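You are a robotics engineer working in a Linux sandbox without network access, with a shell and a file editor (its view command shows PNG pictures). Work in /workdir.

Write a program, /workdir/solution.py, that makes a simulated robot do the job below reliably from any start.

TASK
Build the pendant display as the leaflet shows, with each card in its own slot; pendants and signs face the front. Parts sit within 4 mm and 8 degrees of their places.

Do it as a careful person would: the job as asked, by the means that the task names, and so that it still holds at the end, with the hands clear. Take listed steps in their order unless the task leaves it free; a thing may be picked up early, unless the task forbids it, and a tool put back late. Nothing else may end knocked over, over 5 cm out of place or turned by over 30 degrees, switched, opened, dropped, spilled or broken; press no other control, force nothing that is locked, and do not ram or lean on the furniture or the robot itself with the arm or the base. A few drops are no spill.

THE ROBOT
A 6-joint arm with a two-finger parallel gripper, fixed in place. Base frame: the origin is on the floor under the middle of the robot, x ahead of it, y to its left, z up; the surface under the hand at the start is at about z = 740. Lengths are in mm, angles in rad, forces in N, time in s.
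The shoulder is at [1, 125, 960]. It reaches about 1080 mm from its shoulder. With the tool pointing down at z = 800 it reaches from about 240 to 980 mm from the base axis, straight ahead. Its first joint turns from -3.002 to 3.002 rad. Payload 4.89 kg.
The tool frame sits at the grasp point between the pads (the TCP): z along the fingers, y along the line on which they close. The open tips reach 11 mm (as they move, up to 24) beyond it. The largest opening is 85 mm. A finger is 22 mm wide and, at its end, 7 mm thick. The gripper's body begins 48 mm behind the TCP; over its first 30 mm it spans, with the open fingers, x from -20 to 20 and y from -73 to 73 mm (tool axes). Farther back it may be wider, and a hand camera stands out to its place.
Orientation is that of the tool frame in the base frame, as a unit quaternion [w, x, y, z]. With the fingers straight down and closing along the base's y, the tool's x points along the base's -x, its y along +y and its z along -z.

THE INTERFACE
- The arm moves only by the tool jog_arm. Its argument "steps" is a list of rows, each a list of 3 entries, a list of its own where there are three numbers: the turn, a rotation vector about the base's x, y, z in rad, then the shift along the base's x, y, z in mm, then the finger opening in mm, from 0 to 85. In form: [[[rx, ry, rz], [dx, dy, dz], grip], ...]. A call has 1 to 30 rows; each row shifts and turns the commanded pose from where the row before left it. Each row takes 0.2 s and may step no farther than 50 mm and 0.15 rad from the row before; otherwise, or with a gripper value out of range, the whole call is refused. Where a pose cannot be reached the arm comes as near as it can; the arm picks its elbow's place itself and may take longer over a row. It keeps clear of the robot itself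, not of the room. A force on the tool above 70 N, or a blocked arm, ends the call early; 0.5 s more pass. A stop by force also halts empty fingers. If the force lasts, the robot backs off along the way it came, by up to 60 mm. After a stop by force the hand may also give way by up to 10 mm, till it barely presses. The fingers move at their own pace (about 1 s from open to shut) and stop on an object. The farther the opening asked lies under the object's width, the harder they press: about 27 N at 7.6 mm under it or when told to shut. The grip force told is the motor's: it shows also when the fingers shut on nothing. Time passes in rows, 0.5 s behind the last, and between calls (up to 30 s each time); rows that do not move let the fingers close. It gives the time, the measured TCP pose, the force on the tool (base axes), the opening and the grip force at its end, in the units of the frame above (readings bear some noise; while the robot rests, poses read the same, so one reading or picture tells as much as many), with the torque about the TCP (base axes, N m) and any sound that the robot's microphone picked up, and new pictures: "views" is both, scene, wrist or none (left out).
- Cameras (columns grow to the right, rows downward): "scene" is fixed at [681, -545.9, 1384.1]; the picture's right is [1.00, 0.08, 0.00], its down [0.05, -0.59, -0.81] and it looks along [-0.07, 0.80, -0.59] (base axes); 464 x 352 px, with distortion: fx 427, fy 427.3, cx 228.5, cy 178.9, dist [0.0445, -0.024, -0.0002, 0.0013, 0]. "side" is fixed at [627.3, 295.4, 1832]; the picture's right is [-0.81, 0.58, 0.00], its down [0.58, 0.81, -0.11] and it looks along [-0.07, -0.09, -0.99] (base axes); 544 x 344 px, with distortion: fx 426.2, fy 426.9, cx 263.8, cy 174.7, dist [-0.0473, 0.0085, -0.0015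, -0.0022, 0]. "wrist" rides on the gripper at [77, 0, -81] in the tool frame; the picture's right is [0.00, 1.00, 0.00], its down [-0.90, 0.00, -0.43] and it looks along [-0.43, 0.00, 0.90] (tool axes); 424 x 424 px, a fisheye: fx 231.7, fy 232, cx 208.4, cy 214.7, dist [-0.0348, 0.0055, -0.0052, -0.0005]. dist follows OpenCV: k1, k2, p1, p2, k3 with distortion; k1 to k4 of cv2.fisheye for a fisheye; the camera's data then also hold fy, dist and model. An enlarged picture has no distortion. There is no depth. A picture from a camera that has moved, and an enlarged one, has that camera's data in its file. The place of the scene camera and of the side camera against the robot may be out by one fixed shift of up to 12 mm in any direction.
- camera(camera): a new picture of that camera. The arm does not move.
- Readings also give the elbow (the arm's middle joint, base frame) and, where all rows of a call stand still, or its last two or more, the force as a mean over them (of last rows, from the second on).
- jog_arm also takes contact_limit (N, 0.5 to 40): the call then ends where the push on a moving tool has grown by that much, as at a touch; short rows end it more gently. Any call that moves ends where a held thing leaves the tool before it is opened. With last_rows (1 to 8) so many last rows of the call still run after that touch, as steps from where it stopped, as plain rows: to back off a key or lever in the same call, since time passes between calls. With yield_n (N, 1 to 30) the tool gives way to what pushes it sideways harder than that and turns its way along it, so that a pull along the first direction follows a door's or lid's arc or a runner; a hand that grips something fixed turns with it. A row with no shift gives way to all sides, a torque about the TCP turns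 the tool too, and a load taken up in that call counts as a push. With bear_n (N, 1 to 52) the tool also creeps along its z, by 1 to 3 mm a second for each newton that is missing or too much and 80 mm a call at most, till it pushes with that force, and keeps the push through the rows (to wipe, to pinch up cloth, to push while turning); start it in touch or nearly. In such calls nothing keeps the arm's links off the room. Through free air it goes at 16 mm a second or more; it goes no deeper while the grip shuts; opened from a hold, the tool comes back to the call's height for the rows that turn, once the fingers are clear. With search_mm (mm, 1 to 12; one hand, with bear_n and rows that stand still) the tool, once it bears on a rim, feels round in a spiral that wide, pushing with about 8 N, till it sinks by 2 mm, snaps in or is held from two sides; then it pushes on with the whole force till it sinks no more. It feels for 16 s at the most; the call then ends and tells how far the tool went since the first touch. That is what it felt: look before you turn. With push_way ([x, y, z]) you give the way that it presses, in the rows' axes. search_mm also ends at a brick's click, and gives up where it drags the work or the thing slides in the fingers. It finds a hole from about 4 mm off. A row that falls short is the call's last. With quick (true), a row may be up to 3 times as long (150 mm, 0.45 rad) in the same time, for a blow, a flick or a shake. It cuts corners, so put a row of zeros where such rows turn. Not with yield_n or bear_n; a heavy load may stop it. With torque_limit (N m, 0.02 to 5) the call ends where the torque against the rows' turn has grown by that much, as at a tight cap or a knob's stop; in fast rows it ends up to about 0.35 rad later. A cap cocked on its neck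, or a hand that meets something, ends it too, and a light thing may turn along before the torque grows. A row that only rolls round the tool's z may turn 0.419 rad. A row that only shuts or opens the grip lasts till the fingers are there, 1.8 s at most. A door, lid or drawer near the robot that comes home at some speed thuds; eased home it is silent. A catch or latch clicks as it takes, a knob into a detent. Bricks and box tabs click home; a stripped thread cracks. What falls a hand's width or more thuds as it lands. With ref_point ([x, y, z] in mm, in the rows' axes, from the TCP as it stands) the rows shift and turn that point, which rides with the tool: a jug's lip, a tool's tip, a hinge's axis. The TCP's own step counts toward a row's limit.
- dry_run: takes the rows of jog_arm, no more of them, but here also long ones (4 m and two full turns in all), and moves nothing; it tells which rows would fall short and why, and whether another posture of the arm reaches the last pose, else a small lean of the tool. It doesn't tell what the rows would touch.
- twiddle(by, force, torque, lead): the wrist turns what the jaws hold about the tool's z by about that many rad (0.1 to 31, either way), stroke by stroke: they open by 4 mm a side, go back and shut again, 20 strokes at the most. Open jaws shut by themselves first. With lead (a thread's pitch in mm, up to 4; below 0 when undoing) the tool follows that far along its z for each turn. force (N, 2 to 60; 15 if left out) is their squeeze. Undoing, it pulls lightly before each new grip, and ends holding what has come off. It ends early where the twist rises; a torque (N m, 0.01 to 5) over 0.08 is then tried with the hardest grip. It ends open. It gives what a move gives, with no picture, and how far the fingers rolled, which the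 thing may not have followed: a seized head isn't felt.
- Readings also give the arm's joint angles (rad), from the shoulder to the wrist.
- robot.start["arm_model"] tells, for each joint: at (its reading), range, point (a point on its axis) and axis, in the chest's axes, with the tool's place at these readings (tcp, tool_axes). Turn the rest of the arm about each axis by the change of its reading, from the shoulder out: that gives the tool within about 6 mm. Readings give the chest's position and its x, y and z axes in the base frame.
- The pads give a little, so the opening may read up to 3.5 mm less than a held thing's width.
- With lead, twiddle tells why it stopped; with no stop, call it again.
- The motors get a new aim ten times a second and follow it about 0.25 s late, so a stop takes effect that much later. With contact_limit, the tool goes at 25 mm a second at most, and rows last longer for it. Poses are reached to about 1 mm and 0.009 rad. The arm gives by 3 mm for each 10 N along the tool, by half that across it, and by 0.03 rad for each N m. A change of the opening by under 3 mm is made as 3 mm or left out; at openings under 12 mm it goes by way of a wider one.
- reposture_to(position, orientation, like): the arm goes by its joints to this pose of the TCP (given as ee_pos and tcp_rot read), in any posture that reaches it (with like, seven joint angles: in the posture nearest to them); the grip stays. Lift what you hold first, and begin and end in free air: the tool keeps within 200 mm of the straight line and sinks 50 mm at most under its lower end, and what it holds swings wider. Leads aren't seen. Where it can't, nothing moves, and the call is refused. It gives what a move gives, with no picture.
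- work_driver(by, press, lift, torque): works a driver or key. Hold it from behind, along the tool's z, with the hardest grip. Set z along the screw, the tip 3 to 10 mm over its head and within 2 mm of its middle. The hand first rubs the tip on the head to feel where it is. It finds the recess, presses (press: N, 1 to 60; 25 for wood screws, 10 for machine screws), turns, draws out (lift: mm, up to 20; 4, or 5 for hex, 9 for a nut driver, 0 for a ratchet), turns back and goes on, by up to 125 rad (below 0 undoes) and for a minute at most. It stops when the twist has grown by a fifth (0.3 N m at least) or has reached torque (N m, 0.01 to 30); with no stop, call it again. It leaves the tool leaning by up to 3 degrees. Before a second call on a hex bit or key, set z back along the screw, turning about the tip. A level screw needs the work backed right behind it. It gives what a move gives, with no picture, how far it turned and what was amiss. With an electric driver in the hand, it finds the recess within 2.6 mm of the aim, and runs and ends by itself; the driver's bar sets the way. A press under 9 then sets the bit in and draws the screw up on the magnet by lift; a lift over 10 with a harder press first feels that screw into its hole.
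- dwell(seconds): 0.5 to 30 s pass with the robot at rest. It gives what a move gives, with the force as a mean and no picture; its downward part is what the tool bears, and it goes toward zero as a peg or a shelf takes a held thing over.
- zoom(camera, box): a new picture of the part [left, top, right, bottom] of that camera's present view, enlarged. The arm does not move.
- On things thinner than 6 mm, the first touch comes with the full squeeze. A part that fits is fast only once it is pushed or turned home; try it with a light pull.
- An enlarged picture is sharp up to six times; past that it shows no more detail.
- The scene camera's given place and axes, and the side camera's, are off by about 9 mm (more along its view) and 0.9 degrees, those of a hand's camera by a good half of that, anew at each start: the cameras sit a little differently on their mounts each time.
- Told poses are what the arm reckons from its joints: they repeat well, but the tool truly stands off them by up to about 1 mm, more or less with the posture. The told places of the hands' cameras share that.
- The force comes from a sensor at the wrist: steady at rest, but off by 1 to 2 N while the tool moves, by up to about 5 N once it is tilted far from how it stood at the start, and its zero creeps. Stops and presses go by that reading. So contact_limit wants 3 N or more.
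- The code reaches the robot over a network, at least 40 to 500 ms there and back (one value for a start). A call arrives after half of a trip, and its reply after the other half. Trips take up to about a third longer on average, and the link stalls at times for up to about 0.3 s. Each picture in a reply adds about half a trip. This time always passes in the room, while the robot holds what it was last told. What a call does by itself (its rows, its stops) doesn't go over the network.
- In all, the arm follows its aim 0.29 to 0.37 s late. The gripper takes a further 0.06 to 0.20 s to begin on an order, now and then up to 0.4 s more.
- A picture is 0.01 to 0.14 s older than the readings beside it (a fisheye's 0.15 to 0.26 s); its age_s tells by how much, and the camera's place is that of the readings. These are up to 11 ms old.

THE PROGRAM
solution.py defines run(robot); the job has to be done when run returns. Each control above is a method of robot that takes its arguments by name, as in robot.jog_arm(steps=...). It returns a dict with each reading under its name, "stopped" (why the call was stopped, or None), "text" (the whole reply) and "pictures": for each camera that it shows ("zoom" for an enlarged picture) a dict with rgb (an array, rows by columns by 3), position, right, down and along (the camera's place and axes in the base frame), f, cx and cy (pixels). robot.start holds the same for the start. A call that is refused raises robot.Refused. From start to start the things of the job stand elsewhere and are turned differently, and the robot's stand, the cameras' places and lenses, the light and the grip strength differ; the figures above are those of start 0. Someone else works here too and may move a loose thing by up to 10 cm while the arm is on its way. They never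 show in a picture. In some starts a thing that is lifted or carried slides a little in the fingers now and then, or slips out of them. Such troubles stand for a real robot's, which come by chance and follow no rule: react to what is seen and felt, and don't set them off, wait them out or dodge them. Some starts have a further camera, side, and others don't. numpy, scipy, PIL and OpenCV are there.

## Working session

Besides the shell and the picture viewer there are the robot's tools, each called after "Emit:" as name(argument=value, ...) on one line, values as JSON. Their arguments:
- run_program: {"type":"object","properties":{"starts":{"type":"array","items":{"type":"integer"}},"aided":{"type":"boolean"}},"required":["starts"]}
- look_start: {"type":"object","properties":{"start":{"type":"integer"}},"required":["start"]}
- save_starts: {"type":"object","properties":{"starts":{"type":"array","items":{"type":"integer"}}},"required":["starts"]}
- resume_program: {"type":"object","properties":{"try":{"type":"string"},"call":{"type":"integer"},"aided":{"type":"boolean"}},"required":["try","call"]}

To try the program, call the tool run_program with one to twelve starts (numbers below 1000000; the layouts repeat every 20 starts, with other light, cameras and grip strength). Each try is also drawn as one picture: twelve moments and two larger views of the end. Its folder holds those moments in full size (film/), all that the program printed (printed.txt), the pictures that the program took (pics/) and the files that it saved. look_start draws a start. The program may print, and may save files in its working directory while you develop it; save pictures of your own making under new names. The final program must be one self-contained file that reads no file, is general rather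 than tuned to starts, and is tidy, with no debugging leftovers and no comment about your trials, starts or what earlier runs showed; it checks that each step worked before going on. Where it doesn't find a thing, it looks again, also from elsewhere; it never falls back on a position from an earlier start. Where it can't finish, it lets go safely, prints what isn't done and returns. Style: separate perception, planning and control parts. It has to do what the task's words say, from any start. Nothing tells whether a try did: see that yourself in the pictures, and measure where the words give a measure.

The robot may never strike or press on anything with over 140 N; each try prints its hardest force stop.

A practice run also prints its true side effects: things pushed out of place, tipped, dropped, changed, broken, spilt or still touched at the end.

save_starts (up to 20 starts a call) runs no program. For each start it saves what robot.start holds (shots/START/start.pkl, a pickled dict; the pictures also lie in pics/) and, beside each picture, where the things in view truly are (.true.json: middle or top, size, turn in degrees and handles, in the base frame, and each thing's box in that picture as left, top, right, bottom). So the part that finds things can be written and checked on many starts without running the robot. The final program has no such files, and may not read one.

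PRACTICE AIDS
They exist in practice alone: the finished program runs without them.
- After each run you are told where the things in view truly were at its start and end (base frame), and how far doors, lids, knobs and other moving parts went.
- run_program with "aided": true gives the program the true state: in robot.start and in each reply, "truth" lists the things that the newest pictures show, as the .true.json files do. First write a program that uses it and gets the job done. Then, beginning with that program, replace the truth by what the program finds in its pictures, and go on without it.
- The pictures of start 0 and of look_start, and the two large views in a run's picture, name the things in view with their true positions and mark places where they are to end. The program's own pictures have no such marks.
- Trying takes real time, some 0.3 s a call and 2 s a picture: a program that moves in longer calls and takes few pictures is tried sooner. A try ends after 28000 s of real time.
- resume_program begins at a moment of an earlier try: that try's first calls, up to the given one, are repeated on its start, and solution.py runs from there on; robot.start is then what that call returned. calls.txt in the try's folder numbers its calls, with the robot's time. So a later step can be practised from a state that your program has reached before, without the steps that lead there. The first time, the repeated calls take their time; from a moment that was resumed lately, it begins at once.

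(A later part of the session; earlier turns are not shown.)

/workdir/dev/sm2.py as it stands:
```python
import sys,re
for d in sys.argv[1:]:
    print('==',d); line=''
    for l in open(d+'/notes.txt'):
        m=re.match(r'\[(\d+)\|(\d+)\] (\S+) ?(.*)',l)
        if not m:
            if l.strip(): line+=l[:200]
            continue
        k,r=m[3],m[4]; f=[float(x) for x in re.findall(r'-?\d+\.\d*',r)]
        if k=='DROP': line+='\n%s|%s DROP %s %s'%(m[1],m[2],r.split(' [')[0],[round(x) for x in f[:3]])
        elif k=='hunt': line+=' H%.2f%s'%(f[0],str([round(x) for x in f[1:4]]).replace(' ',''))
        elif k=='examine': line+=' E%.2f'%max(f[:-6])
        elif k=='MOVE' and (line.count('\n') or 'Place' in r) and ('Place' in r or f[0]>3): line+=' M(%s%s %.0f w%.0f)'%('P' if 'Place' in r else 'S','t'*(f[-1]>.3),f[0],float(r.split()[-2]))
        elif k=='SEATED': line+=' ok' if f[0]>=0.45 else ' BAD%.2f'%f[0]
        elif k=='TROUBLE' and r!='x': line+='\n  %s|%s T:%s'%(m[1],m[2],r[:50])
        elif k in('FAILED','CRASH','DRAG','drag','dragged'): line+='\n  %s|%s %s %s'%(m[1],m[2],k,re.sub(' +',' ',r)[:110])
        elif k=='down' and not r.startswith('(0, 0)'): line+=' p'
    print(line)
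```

Emit:
resume_program(try="027_start104", call=1398, aided=true)

```text
start 104: the program ran to its end; ended at 6939 s after 1210 calls; force stops 0; side effects: none; picture: runs/029_start104/film.png
truly, at the start (base frame, mm): display base middle [490.0, 184.0, 749.0], turned -36.0 degrees; stepped side middle [252.0, 291.0, 810.0], turned -45.0 degrees; stepped side middle [359.0, 399.0, 810.0], turned -45.0 degrees; slotted rail middle [195.0, 455.0, 767.0], turned 45.0 degrees; slotted rail middle [232.0, 419.0, 767.0], turned 45.0 degrees; slotted rail middle [269.0, 382.0, 767.0], turned 45.0 degrees; header sign middle [341.0, 310.0, 773.0], turned -135.0 degrees; brass nameplate middle [626.0, -101.0, 773.0], turned -43.0 degrees; round pendant card middle [728.0, 9.0, 775.0], turned -43.0 degrees; bar pendant card middle [711.0, -116.0, 775.0], turned -43.0 degrees; ring pendant card middle [711.0, 96.0, 775.0], turned -43.0 degrees; diamond pendant card middle [693.0, -29.0, 775.0], turned -43.0 degrees; bar pendant card middle [605.0, -18.0, 775.0], turned -43.0 degrees; ring pendant card middle [817.0, -1.0, 775.0], turned -43.0 degrees; diamond pendant card middle [746.0, -78.0, 775.0], turned -43.0 degrees; round pendant card middle [640.0, 20.0, 775.0], turned -43.0 degrees
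truly, at the end (base frame, mm): display base middle [496.0, 177.0, 749.0], turned -38.0 degrees; stepped side middle [607.0, 109.0, 814.0], turned -38.0 degrees; stepped side middle [402.0, 268.0, 814.0], turned -38.0 degrees; slotted rail middle [497.0, 181.0, 803.0], turned -38.0 degrees; slotted rail middle [476.0, 152.0, 781.0], turned -38.0 degrees; slotted rail middle [520.0, 209.0, 825.0], turned 142.0 degrees; header sign middle [537.0, 232.0, 879.0], turned -38.0 degrees; brass nameplate middle [453.0, 122.0, 764.0], turned -38.0 degrees; round pendant card middle [402.0, 204.0, 807.0], turned -38.0 degrees; bar pendant card middle [450.0, 168.0, 807.0], turned -38.0 degrees; ring pendant card middle [497.0, 131.0, 807.0], turned -38.0 degrees; diamond pendant card middle [545.0, 94.0, 807.0], turned -38.0 degrees; bar pendant card middle [424.0, 234.0, 829.0], turned -38.0 degrees; ring pendant card middle [472.0, 197.0, 829.0], turned -38.0 degrees; diamond pendant card middle [520.0, 161.0, 829.0], turned -38.0 degrees; round pendant card middle [566.0, 123.0, 829.0], turned -38.0 degrees
top rail: there is no free way for the arm.
header: the part slipped out of the fingers.
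header: the header does not go into its place.
header: the part slipped out of the fingers.
header: the header is not where it was.
teal ring card: the teal ring card is not where it was.
The display is built.
```

```bash
cd /workdir; python3 dev/sm2.py runs/029_start104 | cut -c1-700; grep -n -A4 "SHORT" runs/029_start104/notes.txt | cut -c1-700 | head -40
```

```text
== runs/029_start104
[0|-1] resumed 11
[0|-1] MOVE top rail rail 2.5 Seat [ 0. 41. 76.  0.  0.  0.] [90.     0.    28.931  0.     3.142  0.   ] 24.0 0.0
[1|-1] SHORT [ 1.007 -0.279  2.206  2.082  2.309  1.353] time: 3874.0
ee_pos: [285.9, 303.1, 1070.7]
tcp_rot: [0.36, 0.188, 0.911, -0.069]
force: [-0.8, -0.7, 1.3]
torque: [0.1, 0.15, 0.12]
opening: 35.9
gripper_force: 0.1
joint angles: [1.007, -0.279, 0.0, 2.206, 2.082, 2.309, 1.353]
elbow: [-9.0, -95.1, 1369.0]
out of reach, approached as far as the arm can: row 1 (row 1: the arm would meet the robot's body; short by 15.0 mm and 0.0 rad)
joints allow a turn about the tool's z of: [1.571, -4.363]
chest position: [0.1, 0.1, 960.3]
chest axes: [[1.0, 0.0, 0.0], [0.0, 1.0, 0.0], [0.0, 0.0, 1.0]]
[1|-1] STOP it fell short [-0.8 -0.7  1.3]
[1|-1] DETOUR
[2|-1] SHORT [ 1.007 -0.279  2.206  2.082  2.309  1.353] time: 3874.9
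ee_pos: [285.9, 303.1, 1070.7]
tcp_rot: [0.36, 0.188, 0.911, -0.069]
force: [-1.4, -0.6, 1.5]
torque: [0.09, 0.11, 0.14]
opening: 35.9
gripper_force: 0.0
joint angles: [1.007, -0.279, 0.0, 2.206, 2.082, 2.309, 1.353]
elbow: [-9.0, -95.1, 1369.0]
out of reach, approached as far as the arm can: row 1 (row 1: the arm would meet the robot's body; short by 15.0 mm and 0.0 rad)
joints allow a turn about the tool's z of: [1.571, -4.363]
chest position: [0.1, 0.1, 960.3]
chest axes: [[1.0, 0.0, 0.0], [0.0, 1.0, 0.0], [0.0, 0.0, 1.0]]
[2|-1] STOP it fell short [-1.4 -0.6  1.5]
[3|-1] SHORT [ 1.007 -0.279  2.206  2.082  2.309  1.353] time: 3875.9
ee_pos: [285.9, 303.1, 1070.7]
tcp_rot: [0.36, 0.188, 0.911, -0.069]
force: [-1.3, -0.4, 0.9]
torque: [0.05, 0.07, 0.11]
opening: 35.9
gripper_force: 0.1
joint angles: [1.007, -0.279, 0.0, 2.206, 2.082, 2.309, 1.353]
elbow: [-9.0, -95.1, 1369.0]
out of reach, approached as far as the arm can: row 1 (row 1: the arm would meet the robot's body; short by 15.0 mm and 0.0 rad)
joints allow a turn about the tool's z of: [1.571, -4.363]
chest position: [0.1, 0.1, 960.3]
chest axes: [[1.0, 0.0, 0.0], [0.0, 1.0, 0.0], [0.0, 0.0, 1.0]]
[3|-1] STOP it fell short [-1.3 -0.4  0.9]
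[4|-1] SHORT [ 1.007 -0.279  2.206  2.082  2.309  1.353] time: 3876.9
ee_pos: [285.9, 303.1, 1070.7]
tcp_rot: [0.36, 0.188, 0.911, -0.069]
force: [-1.2, -0.6, 1.3]
torque: [0.09, 0.12, 0.13]
opening: 35.9
gripper_force: 0.1
joint angles: [1.007, -0.279, 0.0, 2.206, 2.082, 2.309, 1.353]
elbow: [-9.0, -95.1, 1369.0]
out of reach, approached as far as the arm can: row 1 (row 1: the arm would meet the robot's body; short by 15.0 mm and 0.0 rad)
joints allow a turn about the tool's z of: [1.571, -4.363]
chest position: [0.1, 0.1, 960.3]
chest axes: [[1.0, 0.0, 0.0], [0.0, 1.0, 0.0], [0.0, 0.0, 1.0]]
[4|-1] STOP it fell short [-1.2 -0.6  1.3]
[6|-1] SHORT [ 0.929 -0.279  2.087  2.239  2.08   0.805] time: 3882.1
ee_pos: [312.8, 363.7, 1126.6]
tcp_rot: [0.322, -0.005, 0.947, -0.001]
force: [-0.2, -0.8, 1.0]
torque: [0.07, 0.17, 0.05]
opening: 35.9
gripper_force: 0.0
joint angles: [0.929, -0.279, 0.0, 2.087, 2.239, 2.08, 0.805]
elbow: [-16.1, -90.2, 1368.0]
out of reach, approached as far as the arm can: row 11 (row 11: the arm would meet the robot's body; short by 4.0 mm and 0.087 rad)
joints allow a turn about the tool's z of: [2.094, -3.84]
chest position: [0.1, 0.1, 960.3]
chest axes: [[1.0, 0.0, 0.0], [0.0, 1.0, 0.0], [0.0, 0.0, 1.0]]
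[6|-1] STOP it fell short [-0.2 -0.8  1. ]
[6|-1] DETOUR
[7|-1] SHORT [ 0.929 -0.279  2.091  2.246  2.077  0.798] time: 3884.1
ee_pos: [312.4, 364.9, 1125.3]
tcp_rot: [0.322, -0.008, 0.947, 0.0]
force: [-1.1, -0.5, 1.2]
torque: [0.04, 0.08, 0.04]
opening: 35.9
gripper_force: 0.0
joint angles: [0.929, -0.279, 0.0, 2.091, 2.246, 2.077, 0.798]
elbow: [-16.1, -90.2, 1368.0]
out of reach, approached as far as the arm can: row 6 (row 6: the arm would meet the robot's body; short by 3.0 mm and 0.052 rad)
joints allow a turn about the tool's z of: [0.0, -3.84]
chest position: [0.1, 0.1, 960.3]
chest axes: [[1.0, 0.0, 0.0], [0.0, 1.0, 0.0], [0.0, 0.0, 1.0]]
[7|-1] STOP it fell short [-1.1 -0.5  1.2]
[8|-1] SHORT [ 0.929 -0.279  2.091  2.246  2.077  0.798] time: 3886.1
ee_pos: [312.4, 364.9, 1125.3]
tcp_rot: [0.322, -0.008, 0.947, 0.0]
force: [-0.9, -1.0, 1.7]
torque: [0.08, 0.14, 0.07]
opening: 35.9
gripper_force: 0.0
joint angles: [0.929, -0.279, 0.0, 2.091, 2.246, 2.077, 0.798]
elbow: [-16.1, -90.2, 1368.0]
out of reach, approached as far as the arm can: row 6 (row 6: the arm would meet the robot's body; short by 3.0 mm and 0.052 rad)
joints allow a turn about the tool's z of: [0.0, -3.84]
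chest position: [0.1, 0.1, 960.3]
chest axes: [[1.0, 0.0, 0.0], [0.0, 1.0, 0.0], [0.0, 0.0, 1.0]]
[8|-1] STOP it fell short [-0.9 -1.   1.7]
[9|-1] SHORT [ 0.929 -0.279  2.091  2.246  2.077  0.798] time: 3887.9
ee_pos: [312.4, 364.9, 1125.3]
tcp_rot: [0.322, -0.008, 0.947, 0.0]
force: [-0.8, -0.9, 1.6]
torque: [0.07, 0.15, 0.06]
opening: 35.9
gripper_force: 0.1
joint angles: [0.929, -0.279, 0.0, 2.091, 2.246, 2.077, 0.798]
elbow: [-16.1, -90.2, 1368.0]
out of reach, approached as far as the arm can: row 5 (row 5: the arm would meet the robot's body; short by 3.0 mm and 0.052 rad)
joints allow a turn about the tool's z of: [0.0, -3.84]
chest position: [0.1, 0.1, 960.3]
chest axes: [[1.0, 0.0, 0.0], [0.0, 1.0, 0.0], [0.0, 0.0, 1.0]]
[9|-1] STOP it fell short [-0.8 -0.9  1.6]
[10|-1] SHORT [ 0.929 -0.279  2.091  2.246  2.077  0.798] time: 3889.9
ee_pos: [312.4, 364.9, 1125.3]
tcp_rot: [0.322, -0.008, 0.947, 0.0]
force: [-0.7, -0.8, 1.6]
torque: [0.06, 0.16, 0.05]
opening: 35.9
gripper_force: 0.1
joint angles: [0.929, -0.279, 0.0, 2.091, 2.246, 2.077, 0.798]
elbow: [-16.1, -90.2, 1368.0]
out of reach, approached as far as the arm can: row 6 (row 6: the arm would meet the robot's body; short by 2.0 mm and 0.052 rad)
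joints allow a turn about the tool's z of: [0.0, -3.84]
chest position: [0.1, 0.1, 960.3]
chest axes: [[1.0, 0.0, 0.0], [0.0, 1.0, 0.0], [0.0, 0.0, 1.0]]
[10|-1] STOP it fell short [-0.7 -0.8  1.6]
[11|-1] SHORT [ 0.929 -0.279  2.091  2.246  2.077  0.798] time: 3891.9
ee_pos: [312.4, 364.9, 1125.3]
tcp_rot: [0.322, -0.008, 0.947, 0.0]
force: [-0.6, -0.9, 1.5]
torque: [0.08, 0.17, 0.07]
opening: 35.9
gripper_force: 0.0
joint angles: [0.929, -0.279, 0.0, 2.091, 2.246, 2.077, 0.798]
elbow: [-16.1, -90.2, 1368.0]
out of reach, approached as far as the arm can: row 6 (row 6: the arm would meet the robot's body; short by 2.0 mm and 0.052 rad)
joints allow a turn about the tool's z of: [0.0, -3.84]
chest position: [0.1, 0.1, 960.3]
chest axes: [[1.0, 0.0, 0.0], [0.0, 1.0, 0.0], [0.0, 0.0, 1.0]]
[11|-1] STOP it fell short [-0.6 -0.9  1.5]
[12|-1] SHORT [ 0.929 -0.279  2.091  2.246  2.077  0.798] time: 3893.9
ee_pos: [312.4, 364.9, 1125.3]
tcp_rot: [0.322, -0.008, 0.947, 0.0]
force: [-0.5, -1.0, 1.6]
torque: [0.09, 0.18, 0.07]
opening: 35.9
gripper_force: 0.0
joint angles: [0.929, -0.279, 0.0, 2.091, 2.246, 2.077, 0.798]
elbow: [-16.1, -90.2, 1368.0]
out of reach, approached as far as the arm can: row 6 (row 6: the arm would meet the robot's body; short by 3.0 mm and 0.052 rad)
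joints allow a turn about the tool's z of: [0.0, -3.84]
chest position: [0.1, 0.1, 960.3]
chest axes: [[1.0, 0.0, 0.0], [0.0, 1.0, 0.0], [0.0, 0.0, 1.0]]
[12|-1] STOP it fell short [-0.5 -1.   1.6]
[13|-1] SHORT [ 0.929 -0.279  2.091  2.246  2.077  0.798] time: 3895.7
ee_pos: [312.4, 364.9, 1125.3]
tcp_rot: [0.322, -0.008, 0.947, 0.0]
force: [-0.8, -0.9, 2.0]
torque: [0.07, 0.18, 0.06]
opening: 35.9
gripper_force: 0.2
joint angles: [0.929, -0.279, 0.0, 2.091, 2.246, 2.077, 0.798]
elbow: [-16.1, -90.2, 1368.0]
out of reach, approached as far as the arm can: row 5 (row 5: the arm would meet the robot's body; short by 4.0 mm and 0.052 rad)
joints allow a turn about the tool's z of: [0.0, -3.84]
chest position: [0.1, 0.1, 960.3]
chest axes: [[1.0, 0.0, 0.0], [0.0, 1.0, 0.0], [0.0, 0.0, 1.0]]
[13|-1] STOP it fell short [-0.8 -0.9  2. ]
[14|-1] SHORT [ 0.929 -0.279  2.091  2.246  2.077  0.798] time: 3897.2
ee_pos: [312.4, 364.9, 1125.3]
tcp_rot: [0.322, -0.008, 0.947, 0.0]
force: [-0.7, -0.4, 1.4]
torque: [0.02, 0.15, 0.02]
opening: 35.9
gripper_force: 0.1
joint angles: [0.929, -0.279, 0.0, 2.091, 2.246, 2.077, 0.798]
elbow: [-16.1, -90.2, 1368.0]
out of reach, approached as far as the arm can: row 4 (row 4: the arm would meet the robot's body; short by 3.0 mm and 0.035 rad)
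joints allow a turn about the tool's z of: [0.0, -3.84]
chest position: [0.1, 0.1, 960.3]
chest axes: [[1.0, 0.0, 0.0], [0.0, 1.0, 0.0], [0.0, 0.0, 1.0]]
[14|-1] STOP it fell short [-0.7 -0.4  1.4]
[15|-1] SHORT [ 0.929 -0.279  2.091  2.246  2.077  0.798] time: 3898.8
ee_pos: [312.4, 364.9, 1125.3]
tcp_rot: [0.322, -0.008, 0.947, 0.0]
force: [-0.7, -0.8, 1.4]
torque: [0.06, 0.14, 0.06]
opening: 35.9
gripper_force: 0.0
joint angles: [0.929, -0.279, 0.0, 2.091, 2.246, 2.077, 0.798]
elbow: [-16.1, -90.2, 1368.0]
out of reach, approached as far as the arm can: row 4 (row 4: the arm would meet the robot's body; short by 3.0 mm and 0.035 rad)
joints allow a turn about the tool's z of: [0.0, -3.84]
chest position: [0.1, 0.1, 960.3]
chest axes: [[1.0, 0.0, 0.0], [0.0, 1.0, 0.0], [0.0, 0.0, 1.0]]
[15|-1] STOP it fell short [-0.7 -0.8  1.4]
[16|-1] SHORT [ 0.929 -0.279  2.091  2.246  2.077  0.798] time: 3900.9
ee_pos: [312.4, 364.9, 1125.3]
tcp_rot: [0.322, -0.008, 0.947, 0.0]
force: [-0.9, -0.8, 1.3]
torque: [0.07, 0.11, 0.06]
opening: 35.9
gripper_force: 0.0
joint angles: [0.929, -0.279, 0.0, 2.091, 2.246, 2.077, 0.798]
elbow: [-16.1, -90.2, 1368.0]
out of reach, approached as far as the arm can: row 6 (row 6: the arm would meet the robot's body; short by 2.0 mm and 0.052 rad)
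joints allow a turn about the tool's z of: [0.0, -3.84]
chest position: [0.1, 0.1, 960.3]
chest axes: [[1.0, 0.0, 0.0], [0.0, 1.0, 0.0], [0.0, 0.0, 1.0]]
[16|-1] STOP it fell short [-0.9 -0.8  1.3]
[16|-1] TROUBLE there is no free way for the arm
[18|-1] SHORT [ 0.929 -0.279  2.091  2.246  2.077  0.798] time: 3903.4
ee_pos: [312.4, 364.9, 1125.3]
tcp_rot: [0.322, -0.008, 0.947, 0.0]
force: [-1.2, -0.3, 1.8]
torque: [0.01, 0.12, 0.01]
opening: 48.1
gripper_force: 0.1
joint angles: [0.929, -0.279, 0.0, 2.091, 2.246, 2.077, 0.798]
elbow: [-16.1, -90.2, 1368.0]
out of reach, approached as far as the arm can: row 1 (row 1: the arm would meet the robot's body; short by 7.0 mm and 0.0 rad)
joints allow a turn about the tool's z of: [0.0, -3.84]
chest position: [0.1, 0.1, 960.3]
chest axes: [[1.0, 0.0, 0.0], [0.0, 1.0, 0.0], [0.0, 0.0, 1.0]]
[18|-1] STOP it fell short [-1.2 -0.3  1.8]
 E0.92 ok ok E0.86 ok ok ok ok ok ok M(P 10 w58)ee_pos: [353.6, 242.3, 1085.0]
tcp_rot: [0.248, 0.125, 0.96, -0.027]
force: [-0.7, -0.7, 0.5]
torque: [0.08, 0.02, 0.09]
opening: 69.9
gripper_force: 0.0
joint angles: [0.555, -0.44, 0.0, 2.227, 2.157, 1.922, 0.747]
elbow: [-97.9, -90.1, 1344.3]
out of reach, approached as far as the arm can: row 19 (row 19: the arm would meet the robot's body; short by 5.0 mm and 0.035 rad)
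joints allow a turn about the tool's z of: [2.269, -3.665]
chest position: [0.1, 0.1, 960.3]
chest axes: [[1.0, 0.0001, 0.0], [-0.0001, 1.0, 0.0], [0.0, 0.0, 1.0]]
ee_pos: [358.2, 249.1, 1093.7]
tcp_rot: [0.246, 0.146, 0.958, -0.039]
force: [-0.2, -0.1, 0.4]
torque: [0.0, 0.07, 0.04]
opening: 69.9
gripper_force: 0.0
joint angles: [0.585, -0.401, 0.0, 2.173, 2.103, 1.957, 0.822]
elbow: [-82.0, -86.0, 1351.0]
out of reach, approached as far as the arm can: row 16 (row 16: the arm would meet the robot's body; short by 18.0 mm and 0.087 rad)
joints allow a turn about the tool's z of: [2.094, -3.84]
chest position: [0.1, 0.1, 960.3]
chest axes: [[1.0, 0.0001, 0.0], [-0.0001, 1.0, 0.0], [0.0, 0.0, 1.0]]
 p p p p p p p p p p p p p p p p p
  225|53 T:the header does not go into its place
  226|53 T:the part slipped out of the fingers H1.87[402,286,839] E0.87
  242|59 DRAG header 39.18921258787313 [406.36 301.347 889.952 1.045 2.963 -0. ] [-85.652 69.02 0. ]
  246|59 drag -0.2 [-0.6 1. 1.1] [-0.439 1.317 0.565 -0.001 -0.004 -0.002]ee_pos: [355.9, 342.9, 859.4]
tcp_rot: [0.004, 0.332, 0.943, 0.0]
force: [0.0, 0.5, -0.1]
torque: [-0.11, -0.02, 0.01]
opening: 0.0
gripper_force: 24.4
joint angles: [0.562, 0.138, 0.0, 2.229, 2.37, 1.576, 1.239]
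elbow: [105.0, 36.8, 1381.2]
joints allow a turn about the tool's z of: [1.745, -4.189]
chest position: [0.1, 0.1, 960.3]
chest axes: [[1.0, 0.0, 0.0], [0.0, 1.0, 0.0], [0.0, 0.0, 1.0]]

  247|59 dragged [ 0. 0.5 -0.1] [-52.2 40.4 -29.7] [-85.652 69.02 0. ] E-0.41 H1.72[388,292,830] E0.87
  266|67 DRAG header 36.201427640693076 [394.716 312.514 878.818 1.071 2.953 -0. ] [-84.421 70.52 0. ]
  270|67 drag 0.2 [-0.4 1.5 0. ] [-0.266 -0.008 2.017 0.005 0.008 0.002]ee_pos: [344.3, 355.8, 849.6]
tcp_rot: [0.001, 0.342, 0.94, -0.002]
force: [-0.5, 0.6, -0.1]
torque: [-0.14, -0.06, 0.0]
opening: 0.0
gripper_force: 24.2
joint angles: [0.6, 0.164, 0.0, 2.229, 2.391, 1.574, 1.299]
elbow: [113.0, 45.0, 1378.9]
joints allow a turn about the tool's z of: [1.745, -4.363]
chest position: [0.1, 0.1, 960.3]
chest axes: [[1.0, 0.0, 0.0], [0.0, 1.0, 0.0], [0.0, 0.0, 1.0]]

  271|67 dragged [-0.5 0.6 -0.1] [-51.6 42.5 -26.5] [-84.421 70.52 0. ] E-0.19 H1.61[385,293,828] E0.85
  291|75 DRAG header 30.043767502660337 [384.281 292.23 862.016 0.978 2.986 -0. ] [-79.071 -12.154 0. ]
  295|75 drag 0.8 [-0.6 1. 0.6] [-0.518 0.86 -0.398 -0.003 -0.003 -0.001]ee_pos: [317.8, 282.6, 821.8]
tcp_rot: [-0.001, 0.312, 0.95, -0.003]
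force: [0.1, 1.1, 0.3]
torque: [-0.19, -0.01, 0.0]
opening: 0.0
gripper_force: 24.6
joint angles: [0.475, 0.077, 0.0, 2.447, 2.52, 1.573, 1.108]
elbow: [86.0, 20.9, 1384.1]
joints allow a turn about the tool's z of: [1.92, -4.014]
chest position: [0.1, 0.1, 960.3]
chest axes: [[1.0, 0.0, 0.0], [0.0, 1.0, 0.0], [0.0, 0.0, 1.0]]

  296|75 dragged [0.1 1.1 0.3] [-67.9 -10.2 -39.8] [-79.071 -12.154 0. ] E-0.61ee_pos: [295.4, 267.9, 987.1]
tcp_rot: [0.196, -0.132, 0.971, 0.027]
force: [-0.1, -0.2, 0.5]
torque: [-0.01, 0.06, 0.0]
opening: 0.0
gripper_force: 24.7
joint angles: [0.538, -0.492, 0.0, 2.489, 2.384, 1.672, 0.25]
elbow: [-116.0, -96.8, 1335.0]
out of reach, approached as far as the arm can: row 15 (row 15: the arm would meet the robot's body; short by 4.0 mm and 0.07 rad)
joints allow a turn about the tool's z of: [2.793, -3.142]
chest position: [0.1, 0.1, 960.3]
chest axes: [[1.0, 0.0, 0.0], [0.0, 1.0, 0.0], [0.0, 0.0, 1.0]]
ee_pos: [295.4, 267.8, 987.0]
tcp_rot: [0.196, -0.132, 0.971, 0.027]
force: [-0.3, -0.5, 0.6]
torque: [0.02, 0.03, 0.0]
opening: 0.0
gripper_force: 24.3
joint angles: [0.538, -0.492, 0.0, 2.491, 2.384, 1.672, 0.248]
elbow: [-116.0, -97.0, 1334.1]
out of reach, approached as far as the arm can: row 2 (row 2: the arm would meet the robot's body; short by 4.0 mm and 0.035 rad)
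joints allow a turn about the tool's z of: [2.793, -3.142]
chest position: [0.1, 0.1, 960.3]
chest axes: [[1.0, 0.0, 0.0], [0.0, 1.0, 0.0], [0.0, 0.0, 1.0]]
ee_pos: [295.4, 267.9, 987.0]
tcp_rot: [0.196, -0.132, 0.971, 0.027]
< truncated lines 326-1776 >
...87.4, 270.7, 1023.9]
tcp_rot: [0.186, -0.207, 0.96, 0.039]
force: [-0.2, 0.6, 0.7]
torque: [-0.15, 0.03, -0.07]
opening: 69.9
gripper_force: 0.1
joint angles: [0.506, -0.572, 0.0, 2.417, 2.225, 1.602, 0.073]
elbow: [-145.0, -106.0, 1316.9]
out of reach, approached as far as the arm can: row 3 (row 3: the arm would meet the robot's body; short by 2.0 mm and 0.052 rad)
joints allow a turn about the tool's z of: [2.967, 0.0]
chest position: [0.1, 0.1, 960.3]
chest axes: [[1.0, 0.0, 0.0], [0.0, 1.0, 0.0], [0.0, 0.0, 1.0]]
ee_pos: [287.4, 270.7, 1023.9]
tcp_rot: [0.186, -0.207, 0.96, 0.039]
force: [-0.1, 0.7, 0.6]
torque: [-0.16, 0.05, -0.07]
opening: 69.9
gripper_force: 0.1
joint angles: [0.506, -0.572, 0.0, 2.417, 2.225, 1.602, 0.073]
elbow: [-145.0, -106.0, 1316.9]
out of reach, approached as far as the arm can: row 3 (row 3: the arm would meet the robot's body; short by 3.0 mm and 0.052 rad)
joints allow a turn about the tool's z of: [2.967, 0.0]
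chest position: [0.1, 0.1, 960.3]
chest axes: [[1.0, 0.0, 0.0], [0.0, 1.0, 0.0], [0.0, 0.0, 1.0]]
ee_pos: [287.4, 270.7, 1023.9]
tcp_rot: [0.186, -0.207, 0.96, 0.039]
force: [-0.3, 0.4, 0.8]
torque: [-0.12, 0.02, -0.06]
opening: 69.9
gripper_force: 0.0
joint angles: [0.506, -0.572, 0.0, 2.417, 2.225, 1.602, 0.073]
elbow: [-145.0, -106.0, 1316.9]
out of reach, approached as far as the arm can: row 3 (row 3: the arm would meet the robot's body; short by 4.0 mm and 0.052 rad)
joints allow a turn about the tool's z of: [2.967, 0.0]
chest position: [0.1, 0.1, 960.3]
chest axes: [[1.0, 0.0, 0.0], [0.0, 1.0, 0.0], [0.0, 0.0, 1.0]]
ee_pos: [287.4, 270.7, 1023.9]
tcp_rot: [0.186, -0.207, 0.96, 0.039]
force: [-0.3, 0.4, 0.8]
torque: [-0.11, 0.03, -0.06]
opening: 69.9
gripper_force: 0.1
joint angles: [0.506, -0.572, 0.0, 2.417, 2.225, 1.602, 0.073]
elbow: [-145.0, -106.0, 1316.9]
out of reach, approached as far as the arm can: row 4 (row 4: the arm would meet the robot's body; short by 1.0 mm and 0.07 rad)
joints allow a turn about the tool's z of: [2.967, 0.0]
chest position: [0.1, 0.1, 960.3]
chest axes: [[1.0, 0.0, 0.0], [0.0, 1.0, 0.0], [0.0, 0.0, 1.0]]
ee_pos: [287.4, 270.7, 1023.9]
tcp_rot: [0.186, -0.207, 0.96, 0.039]
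force: [-0.2, 0.6, 0.7]
torque: [-0.14, 0.04, -0.07]
opening: 69.9
gripper_force: 0.2
joint angles: [0.506, -0.572, 0.0, 2.417, 2.225, 1.602, 0.073]
elbow: [-145.0, -106.0, 1316.9]
out of reach, approached as far as the arm can: row 2 (row 2: the arm would meet the robot's body; short by 5.0 mm and 0.052 rad)
joints allow a turn about the tool's z of: [2.967, 0.0]
chest position: [0.1, 0.1, 960.3]
chest axes: [[1.0, 0.0, 0.0], [0.0, 1.0, 0.0], [0.0, 0.0, 1.0]]
ee_pos: [287.4, 270.7, 1023.9]
tcp_rot: [0.186, -0.207, 0.96, 0.039]
force: [-0.3, 0.5, 0.5]
torque: [-0.14, 0.01, -0.06]
opening: 69.9
gripper_force: 0.0
joint angles: [0.506, -0.572, 0.0, 2.417, 2.225, 1.602, 0.073]
elbow: [-145.0, -106.0, 1316.9]
out of reach, approached as far as the arm can: row 2 (row 2: the arm would meet the robot's body; short by 7.0 mm and 0.052 rad)
joints allow a turn about the tool's z of: [2.967, 0.0]
chest position: [0.1, 0.1, 960.3]
chest axes: [[1.0, 0.0, 0.0], [0.0, 1.0, 0.0], [0.0, 0.0, 1.0]]
ee_pos: [287.4, 270.7, 1023.9]
tcp_rot: [0.186, -0.207, 0.96, 0.039]
force: [-0.2, 0.8, 0.9]
torque: [-0.17, 0.04, -0.07]
opening: 69.9
gripper_force: 0.2
joint angles: [0.506, -0.572, 0.0, 2.417, 2.225, 1.602, 0.073]
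elbow: [-145.0, -106.0, 1316.9]
out of reach, approached as far as the arm can: row 3 (row 3: the arm would meet the robot's body; short by 3.0 mm and 0.052 rad)
joints allow a turn about the tool's z of: [2.967, 0.0]
chest position: [0.1, 0.1, 960.3]
chest axes: [[1.0, 0.0, 0.0], [0.0, 1.0, 0.0], [0.0, 0.0, 1.0]]
ee_pos: [287.4, 270.7, 1023.9]
tcp_rot: [0.186, -0.207, 0.96, 0.039]
force: [-0.2, 0.2, 0.6]
torque: [-0.09, 0.03, -0.04]
opening: 69.9
gripper_force: 0.1
joint angles: [0.506, -0.572, 0.0, 2.417, 2.225, 1.602, 0.073]
elbow: [-145.0, -106.0, 1316.9]
out of reach, approached as far as the arm can: row 4 (row 4: the arm would meet the robot's body; short by 2.0 mm and 0.07 rad)
joints allow a turn about the tool's z of: [2.967, 0.0]
chest position: [0.1, 0.1, 960.3]
chest axes: [[1.0, 0.0, 0.0], [0.0, 1.0, 0.0], [0.0, 0.0, 1.0]]
ee_pos: [287.4, 270.7, 1023.9]
tcp_rot: [0.186, -0.207, 0.96, 0.039]
force: [-0.1, 0.6, 0.6]
torque: [-0.14, 0.05, -0.06]
opening: 69.9
gripper_force: 0.1
joint angles: [0.506, -0.572, 0.0, 2.417, 2.225, 1.602, 0.073]
elbow: [-145.0, -106.0, 1316.9]
out of reach, approached as far as the arm can: row 4 (row 4: the arm would meet the robot's body; short by 4.0 mm and 0.052 rad)
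joints allow a turn about the tool's z of: [2.967, 0.0]
chest position: [0.1, 0.1, 960.3]
chest axes: [[1.0, 0.0, 0.0], [0.0, 1.0, 0.0], [0.0, 0.0, 1.0]]
ee_pos: [287.4, 270.7, 1023.9]
tcp_rot: [0.186, -0.207, 0.96, 0.039]
force: [-0.1, 0.5, 0.7]
torque: [-0.14, 0.05, -0.06]
opening: 69.9
gripper_force: 0.0
joint angles: [0.506, -0.572, 0.0, 2.417, 2.225, 1.602, 0.073]
elbow: [-145.0, -106.0, 1316.9]
out of reach, approached as far as the arm can: row 4 (row 4: the arm would meet the robot's body; short by 1.0 mm and 0.052 rad)
joints allow a turn about the tool's z of: [2.967, 0.0]
chest position: [0.1, 0.1, 960.3]
chest axes: [[1.0, 0.0, 0.0], [0.0, 1.0, 0.0], [0.0, 0.0, 1.0]]
ee_pos: [287.4, 270.7, 1023.9]
tcp_rot: [0.186, -0.207, 0.96, 0.039]
force: [0.3, 0.6, 0.7]
torque: [-0.14, 0.1, -0.05]
opening: 69.9
gripper_force: 0.0
joint angles: [0.506, -0.572, 0.0, 2.417, 2.225, 1.602, 0.073]
elbow: [-145.0, -106.0, 1316.9]
out of reach, approached as far as the arm can: row 1 (row 1: the arm would meet the robot's body; short by 5.0 mm and 0.035 rad)
joints allow a turn about the tool's z of: [2.967, 0.0]
chest position: [0.1, 0.1, 960.3]
chest axes: [[1.0, 0.0, 0.0], [0.0, 1.0, 0.0], [0.0, 0.0, 1.0]]
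ee_pos: [287.4, 270.7, 1023.9]
tcp_rot: [0.186, -0.207, 0.96, 0.039]
force: [-0.2, 0.4, 0.6]
torque: [-0.12, 0.04, -0.06]
opening: 69.9
gripper_force: 0.0
joint angles: [0.506, -0.572, 0.0, 2.417, 2.225, 1.602, 0.073]
elbow: [-145.0, -106.0, 1316.9]
out of reach, approached as far as the arm can: row 1 (row 1: the arm would meet the robot's body; short by 6.0 mm and 0.017 rad)
joints allow a turn about the tool's z of: [2.967, 0.0]
chest position: [0.1, 0.1, 960.3]
chest axes: [[1.0, 0.0, 0.0], [0.0, 1.0, 0.0], [0.0, 0.0, 1.0]]
ee_pos: [287.4, 270.7, 1023.9]
tcp_rot: [0.186, -0.207, 0.96, 0.039]
force: [-0.1, 0.4, 0.6]
torque: [-0.12, 0.04, -0.05]
opening: 69.9
gripper_force: 0.1
joint angles: [0.506, -0.572, 0.0, 2.417, 2.225, 1.602, 0.073]
elbow: [-145.0, -106.0, 1316.9]
out of reach, approached as far as the arm can: row 2 (row 2: the arm would meet the robot's body; short by 5.0 mm and 0.052 rad)
joints allow a turn about the tool's z of: [2.967, 0.0]
chest position: [0.1, 0.1, 960.3]
chest axes: [[1.0, 0.0, 0.0], [0.0, 1.0, 0.0], [0.0, 0.0, 1.0]]
 H1.83[289,240,886]ee_pos: [259.7, 254.8, 1084.4]
tcp_rot: [0.22, -0.227, 0.947, 0.053]
force: [0.1, 0.0, 0.5]
torque: [-0.06, 0.08, -0.05]
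opening: 69.9
gripper_force: 0.0
joint angles: [0.483, -0.761, 0.0, 2.356, 2.051, 1.576, 0.012]
elbow: [-203.1, -129.9, 1268.1]
out of reach, approached as far as the arm can: row 23 (row 23: the arm would meet the robot's body; short by 6.0 mm and 0.122 rad)
joints allow a turn about the tool's z of: [2.967, -2.967]
chest position: [0.1, 0.1, 960.3]
chest axes: [[1.0, 0.0, 0.0], [0.0, 1.0, 0.0], [0.0, 0.0, 1.0]]
ee_pos: [259.6, 254.9, 1084.3]
tcp_rot: [0.22, -0.227, 0.947, 0.053]
force: [-0.1, -0.2, 0.8]
torque: [-0.05, 0.08, -0.04]
opening: 69.9
gripper_force: 0.0
joint angles: [0.483, -0.761, 0.0, 2.356, 2.051, 1.576, 0.01]
elbow: [-203.1, -129.9, 1268.1]
out of reach, approached as far as the arm can: row 2 (row 2: the arm would meet the robot's body; short by 4.0 mm and 0.052 rad)
joints allow a turn about the tool's z of: [2.967, -2.967]
chest position: [0.1, 0.1, 960.3]
chest axes: [[1.0, 0.0, 0.0], [0.0, 1.0, 0.0], [0.0, 0.0, 1.0]]
ee_pos: [259.6, 254.9, 1084.3]
tcp_rot: [0.22, -0.227, 0.947, 0.053]
force: [0.0, -0.2, 0.2]
torque: [-0.02, 0.05, -0.04]
opening: 69.9
gripper_force: 0.0
joint angles: [0.483, -0.761, 0.0, 2.356, 2.051, 1.576, 0.01]
elbow: [-203.1, -129.9, 1268.1]
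out of reach, approached as far as the arm can: row 2 (row 2: the arm would meet the robot's body; short by 1.0 mm and 0.052 rad)
joints allow a turn about the tool's z of: [2.967, -2.967]
chest position: [0.1, 0.1, 960.3]
chest axes: [[1.0, 0.0, 0.0], [0.0, 1.0, 0.0], [0.0, 0.0, 1.0]]
ee_pos: [259.6, 254.9, 1084.3]
tcp_rot: [0.22, -0.227, 0.947, 0.053]
force: [-0.1, 0.0, 0.9]
torque: [-0.07, 0.09, -0.05]
opening: 69.9
gripper_force: 0.1
joint angles: [0.483, -0.761, 0.0, 2.356, 2.051, 1.576, 0.01]
elbow: [-203.1, -129.9, 1268.1]
out of reach, approached as far as the arm can: row 3 (row 3: the arm would meet the robot's body; short by 3.0 mm and 0.07 rad)
joints allow a turn about the tool's z of: [2.967, -2.967]
chest position: [0.1, 0.1, 960.3]
chest axes: [[1.0, 0.0, 0.0], [0.0, 1.0, 0.0], [0.0, 0.0, 1.0]]
ee_pos: [259.6, 254.9, 1084.3]
tcp_rot: [0.22, -0.227, 0.947, 0.053]
force: [0.3, 0.1, 0.6]
torque: [-0.08, 0.12, -0.04]
opening: 69.9
gripper_force: 0.0
joint angles: [0.483, -0.761, 0.0, 2.356, 2.051, 1.576, 0.01]
elbow: [-203.1, -129.9, 1268.1]
out of reach, approached as far as the arm can: row 3 (row 3: the arm would meet the robot's body; short by 4.0 mm and 0.052 rad)
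joints allow a turn about the tool's z of: [2.967, -2.967]
chest position: [0.1, 0.1, 960.3]
chest axes: [[1.0, 0.0, 0.0], [0.0, 1.0, 0.0], [0.0, 0.0, 1.0]]
ee_pos: [259.6, 254.9, 1084.3]
tcp_rot: [0.22, -0.227, 0.947, 0.053]
force: [0.0, 0.1, 0.6]
torque: [-0.08, 0.08, -0.05]
opening: 69.9
gripper_force: 0.0
joint angles: [0.483, -0.761, 0.0, 2.356, 2.051, 1.576, 0.01]
elbow: [-203.1, -129.9, 1268.1]
out of reach, approached as far as the arm can: row 3 (row 3: the arm would meet the robot's body; short by 1.0 mm and 0.052 rad)
joints allow a turn about the tool's z of: [2.967, -2.967]
chest position: [0.1, 0.1, 960.3]
chest axes: [[1.0, 0.0, 0.0], [0.0, 1.0, 0.0], [0.0, 0.0, 1.0]]
ee_pos: [259.6, 254.9, 1084.3]
tcp_rot: [0.22, -0.227, 0.947, 0.053]
force: [-0.1, 0.1, 0.2]
torque: [-0.06, 0.05, -0.06]
opening: 69.9
gripper_force: 0.0
joint angles: [0.483, -0.761, 0.0, 2.356, 2.051, 1.576, 0.01]
elbow: [-203.1, -129.9, 1268.1]
out of reach, approached as far as the arm can: row 1 (row 1: the arm would meet the robot's body; short by 4.0 mm and 0.035 rad)
joints allow a turn about the tool's z of: [2.967, -2.967]
chest position: [0.1, 0.1, 960.3]
chest axes: [[1.0, 0.0, 0.0], [0.0, 1.0, 0.0], [0.0, 0.0, 1.0]]
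ee_pos: [259.6, 254.9, 1084.3]
tcp_rot: [0.22, -0.227, 0.947, 0.053]
force: [0.2, -0.3, 0.4]
torque: [-0.02, 0.09, -0.02]
opening: 69.9
gripper_force: 0.1
joint angles: [0.483, -0.761, 0.0, 2.356, 2.051, 1.576, 0.01]
elbow: [-203.1, -129.9, 1268.1]
out of reach, approached as far as the arm can: row 1 (row 1: the arm would meet the robot's body; short by 4.0 mm and 0.017 rad)
joints allow a turn about the tool's z of: [2.967, -2.967]
chest position: [0.1, 0.1, 960.3]
chest axes: [[1.0, 0.0, 0.0], [0.0, 1.0, 0.0], [0.0, 0.0, 1.0]]
ee_pos: [259.6, 254.9, 1084.3]
tcp_rot: [0.22, -0.227, 0.947, 0.053]
force: [-0.1, 0.0, 0.3]
torque: [-0.05, 0.05, -0.05]
opening: 69.9
gripper_force: 0.1
joint angles: [0.483, -0.761, 0.0, 2.356, 2.051, 1.576, 0.01]
elbow: [-203.1, -129.9, 1268.1]
out of reach, approached as far as the arm can: row 2 (row 2: the arm would meet the robot's body; short by 2.0 mm and 0.07 rad)
joints allow a turn about the tool's z of: [2.967, -2.967]
chest position: [0.1, 0.1, 960.3]
chest axes: [[1.0, 0.0, 0.0], [0.0, 1.0, 0.0], [0.0, 0.0, 1.0]]
ee_pos: [259.6, 254.9, 1084.3]
tcp_rot: [0.22, -0.227, 0.947, 0.053]
force: [0.0, -0.1, 0.9]
torque: [-0.06, 0.09, -0.04]
opening: 69.9
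gripper_force: 0.0
joint angles: [0.483, -0.761, 0.0, 2.356, 2.051, 1.576, 0.01]
elbow: [-203.1, -129.9, 1268.1]
out of reach, approached as far as the arm can: row 3 (row 3: the arm would meet the robot's body; short by 2.0 mm and 0.07 rad)
joints allow a turn about the tool's z of: [2.967, -2.967]
chest position: [0.1, 0.1, 960.3]
chest axes: [[1.0, 0.0, 0.0], [0.0, 1.0, 0.0], [0.0, 0.0, 1.0]]
ee_pos: [259.6, 254.9, 1084.3]
tcp_rot: [0.22, -0.227, 0.947, 0.053]
force: [-0.2, -0.1, 0.5]
torque: [-0.05, 0.05, -0.05]
opening: 69.9
gripper_force: 0.0
joint angles: [0.483, -0.761, 0.0, 2.356, 2.051, 1.576, 0.01]
elbow: [-203.1, -129.9, 1268.1]
out of reach, approached as far as the arm can: row 3 (row 3: the arm would meet the robot's body; short by 3.0 mm and 0.052 rad)
joints allow a turn about the tool's z of: [2.967, -2.967]
chest position: [0.1, 0.1, 960.3]
chest axes: [[1.0, 0.0, 0.0], [0.0, 1.0, 0.0], [0.0, 0.0, 1.0]]
ee_pos: [259.6, 254.9, 1084.3]
tcp_rot: [0.22, -0.227, 0.947, 0.053]
force: [0.0, -0.1, 0.5]
torque: [-0.05, 0.07, -0.04]
opening: 69.9
gripper_force: 0.0
joint angles: [0.483, -0.761, 0.0, 2.356, 2.051, 1.576, 0.01]
elbow: [-203.1, -129.9, 1268.1]
out of reach, approached as far as the arm can: row 3 (row 3: the arm would meet the robot's body; short by 1.0 mm and 0.052 rad)
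joints allow a turn about the tool's z of: [2.967, -2.967]
chest position: [0.1, 0.1, 960.3]
chest axes: [[1.0, 0.0, 0.0], [0.0, 1.0, 0.0], [0.0, 0.0, 1.0]]
 E0.78 M(P 22 w4) E0.88 ok ok ok p p ok M(P 13 w44)
  1077|250 T:the teal ring card is not where it was E0.81 M(P 20 w44) E0.87 ok ok p ok ok ok ok ok ok ok ok ok ok ok ok ok ok ok ok
3:[1|-1] SHORT [ 1.007 -0.279  2.206  2.082  2.309  1.353] time: 3874.0
4-ee_pos: [285.9, 303.1, 1070.7]
5-tcp_rot: [0.36, 0.188, 0.911, -0.069]
6-force: [-0.8, -0.7, 1.3]
7-torque: [0.1, 0.15, 0.12]
--
18:[2|-1] SHORT [ 1.007 -0.279  2.206  2.082  2.309  1.353] time: 3874.9
19-ee_pos: [285.9, 303.1, 1070.7]
20-tcp_rot: [0.36, 0.188, 0.911, -0.069]
21-force: [-1.4, -0.6, 1.5]
22-torque: [0.09, 0.11, 0.14]
--
32:[3|-1] SHORT [ 1.007 -0.279  2.206  2.082  2.309  1.353] time: 3875.9
33-ee_pos: [285.9, 303.1, 1070.7]
34-tcp_rot: [0.36, 0.188, 0.911, -0.069]
35-force: [-1.3, -0.4, 0.9]
36-torque: [0.05, 0.07, 0.11]
--
46:[4|-1] SHORT [ 1.007 -0.279  2.206  2.082  2.309  1.353] time: 3876.9
47-ee_pos: [285.9, 303.1, 1070.7]
48-tcp_rot: [0.36, 0.188, 0.911, -0.069]
49-force: [-1.2, -0.6, 1.3]
50-torque: [0.09, 0.12, 0.13]
--
60:[6|-1] SHORT [ 0.929 -0.279  2.087  2.239  2.08   0.805] time: 3882.1
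61-ee_pos: [312.8, 363.7, 1126.6]
62-tcp_rot: [0.322, -0.005, 0.947, -0.001]
63-force: [-0.2, -0.8, 1.0]
64-torque: [0.07, 0.17, 0.05]
--
75:[7|-1] SHORT [ 0.929 -0.279  2.091  2.246  2.077  0.798] time: 3884.1
76-ee_pos: [312.4, 364.9, 1125.3]
77-tcp_rot: [0.322, -0.008, 0.947, 0.0]
78-force: [-1.1, -0.5, 1.2]
79-torque: [0.04, 0.08, 0.04]
--
89:[8|-1] SHORT [ 0.929 -0.279  2.091  2.246  2.077  0.798] time: 3886.1
90-ee_pos: [312.4, 364.9, 1125.3]
91-tcp_rot: [0.322, -0.008, 0.947, 0.0]
92-force: [-0.9, -1.0, 1.7]
```

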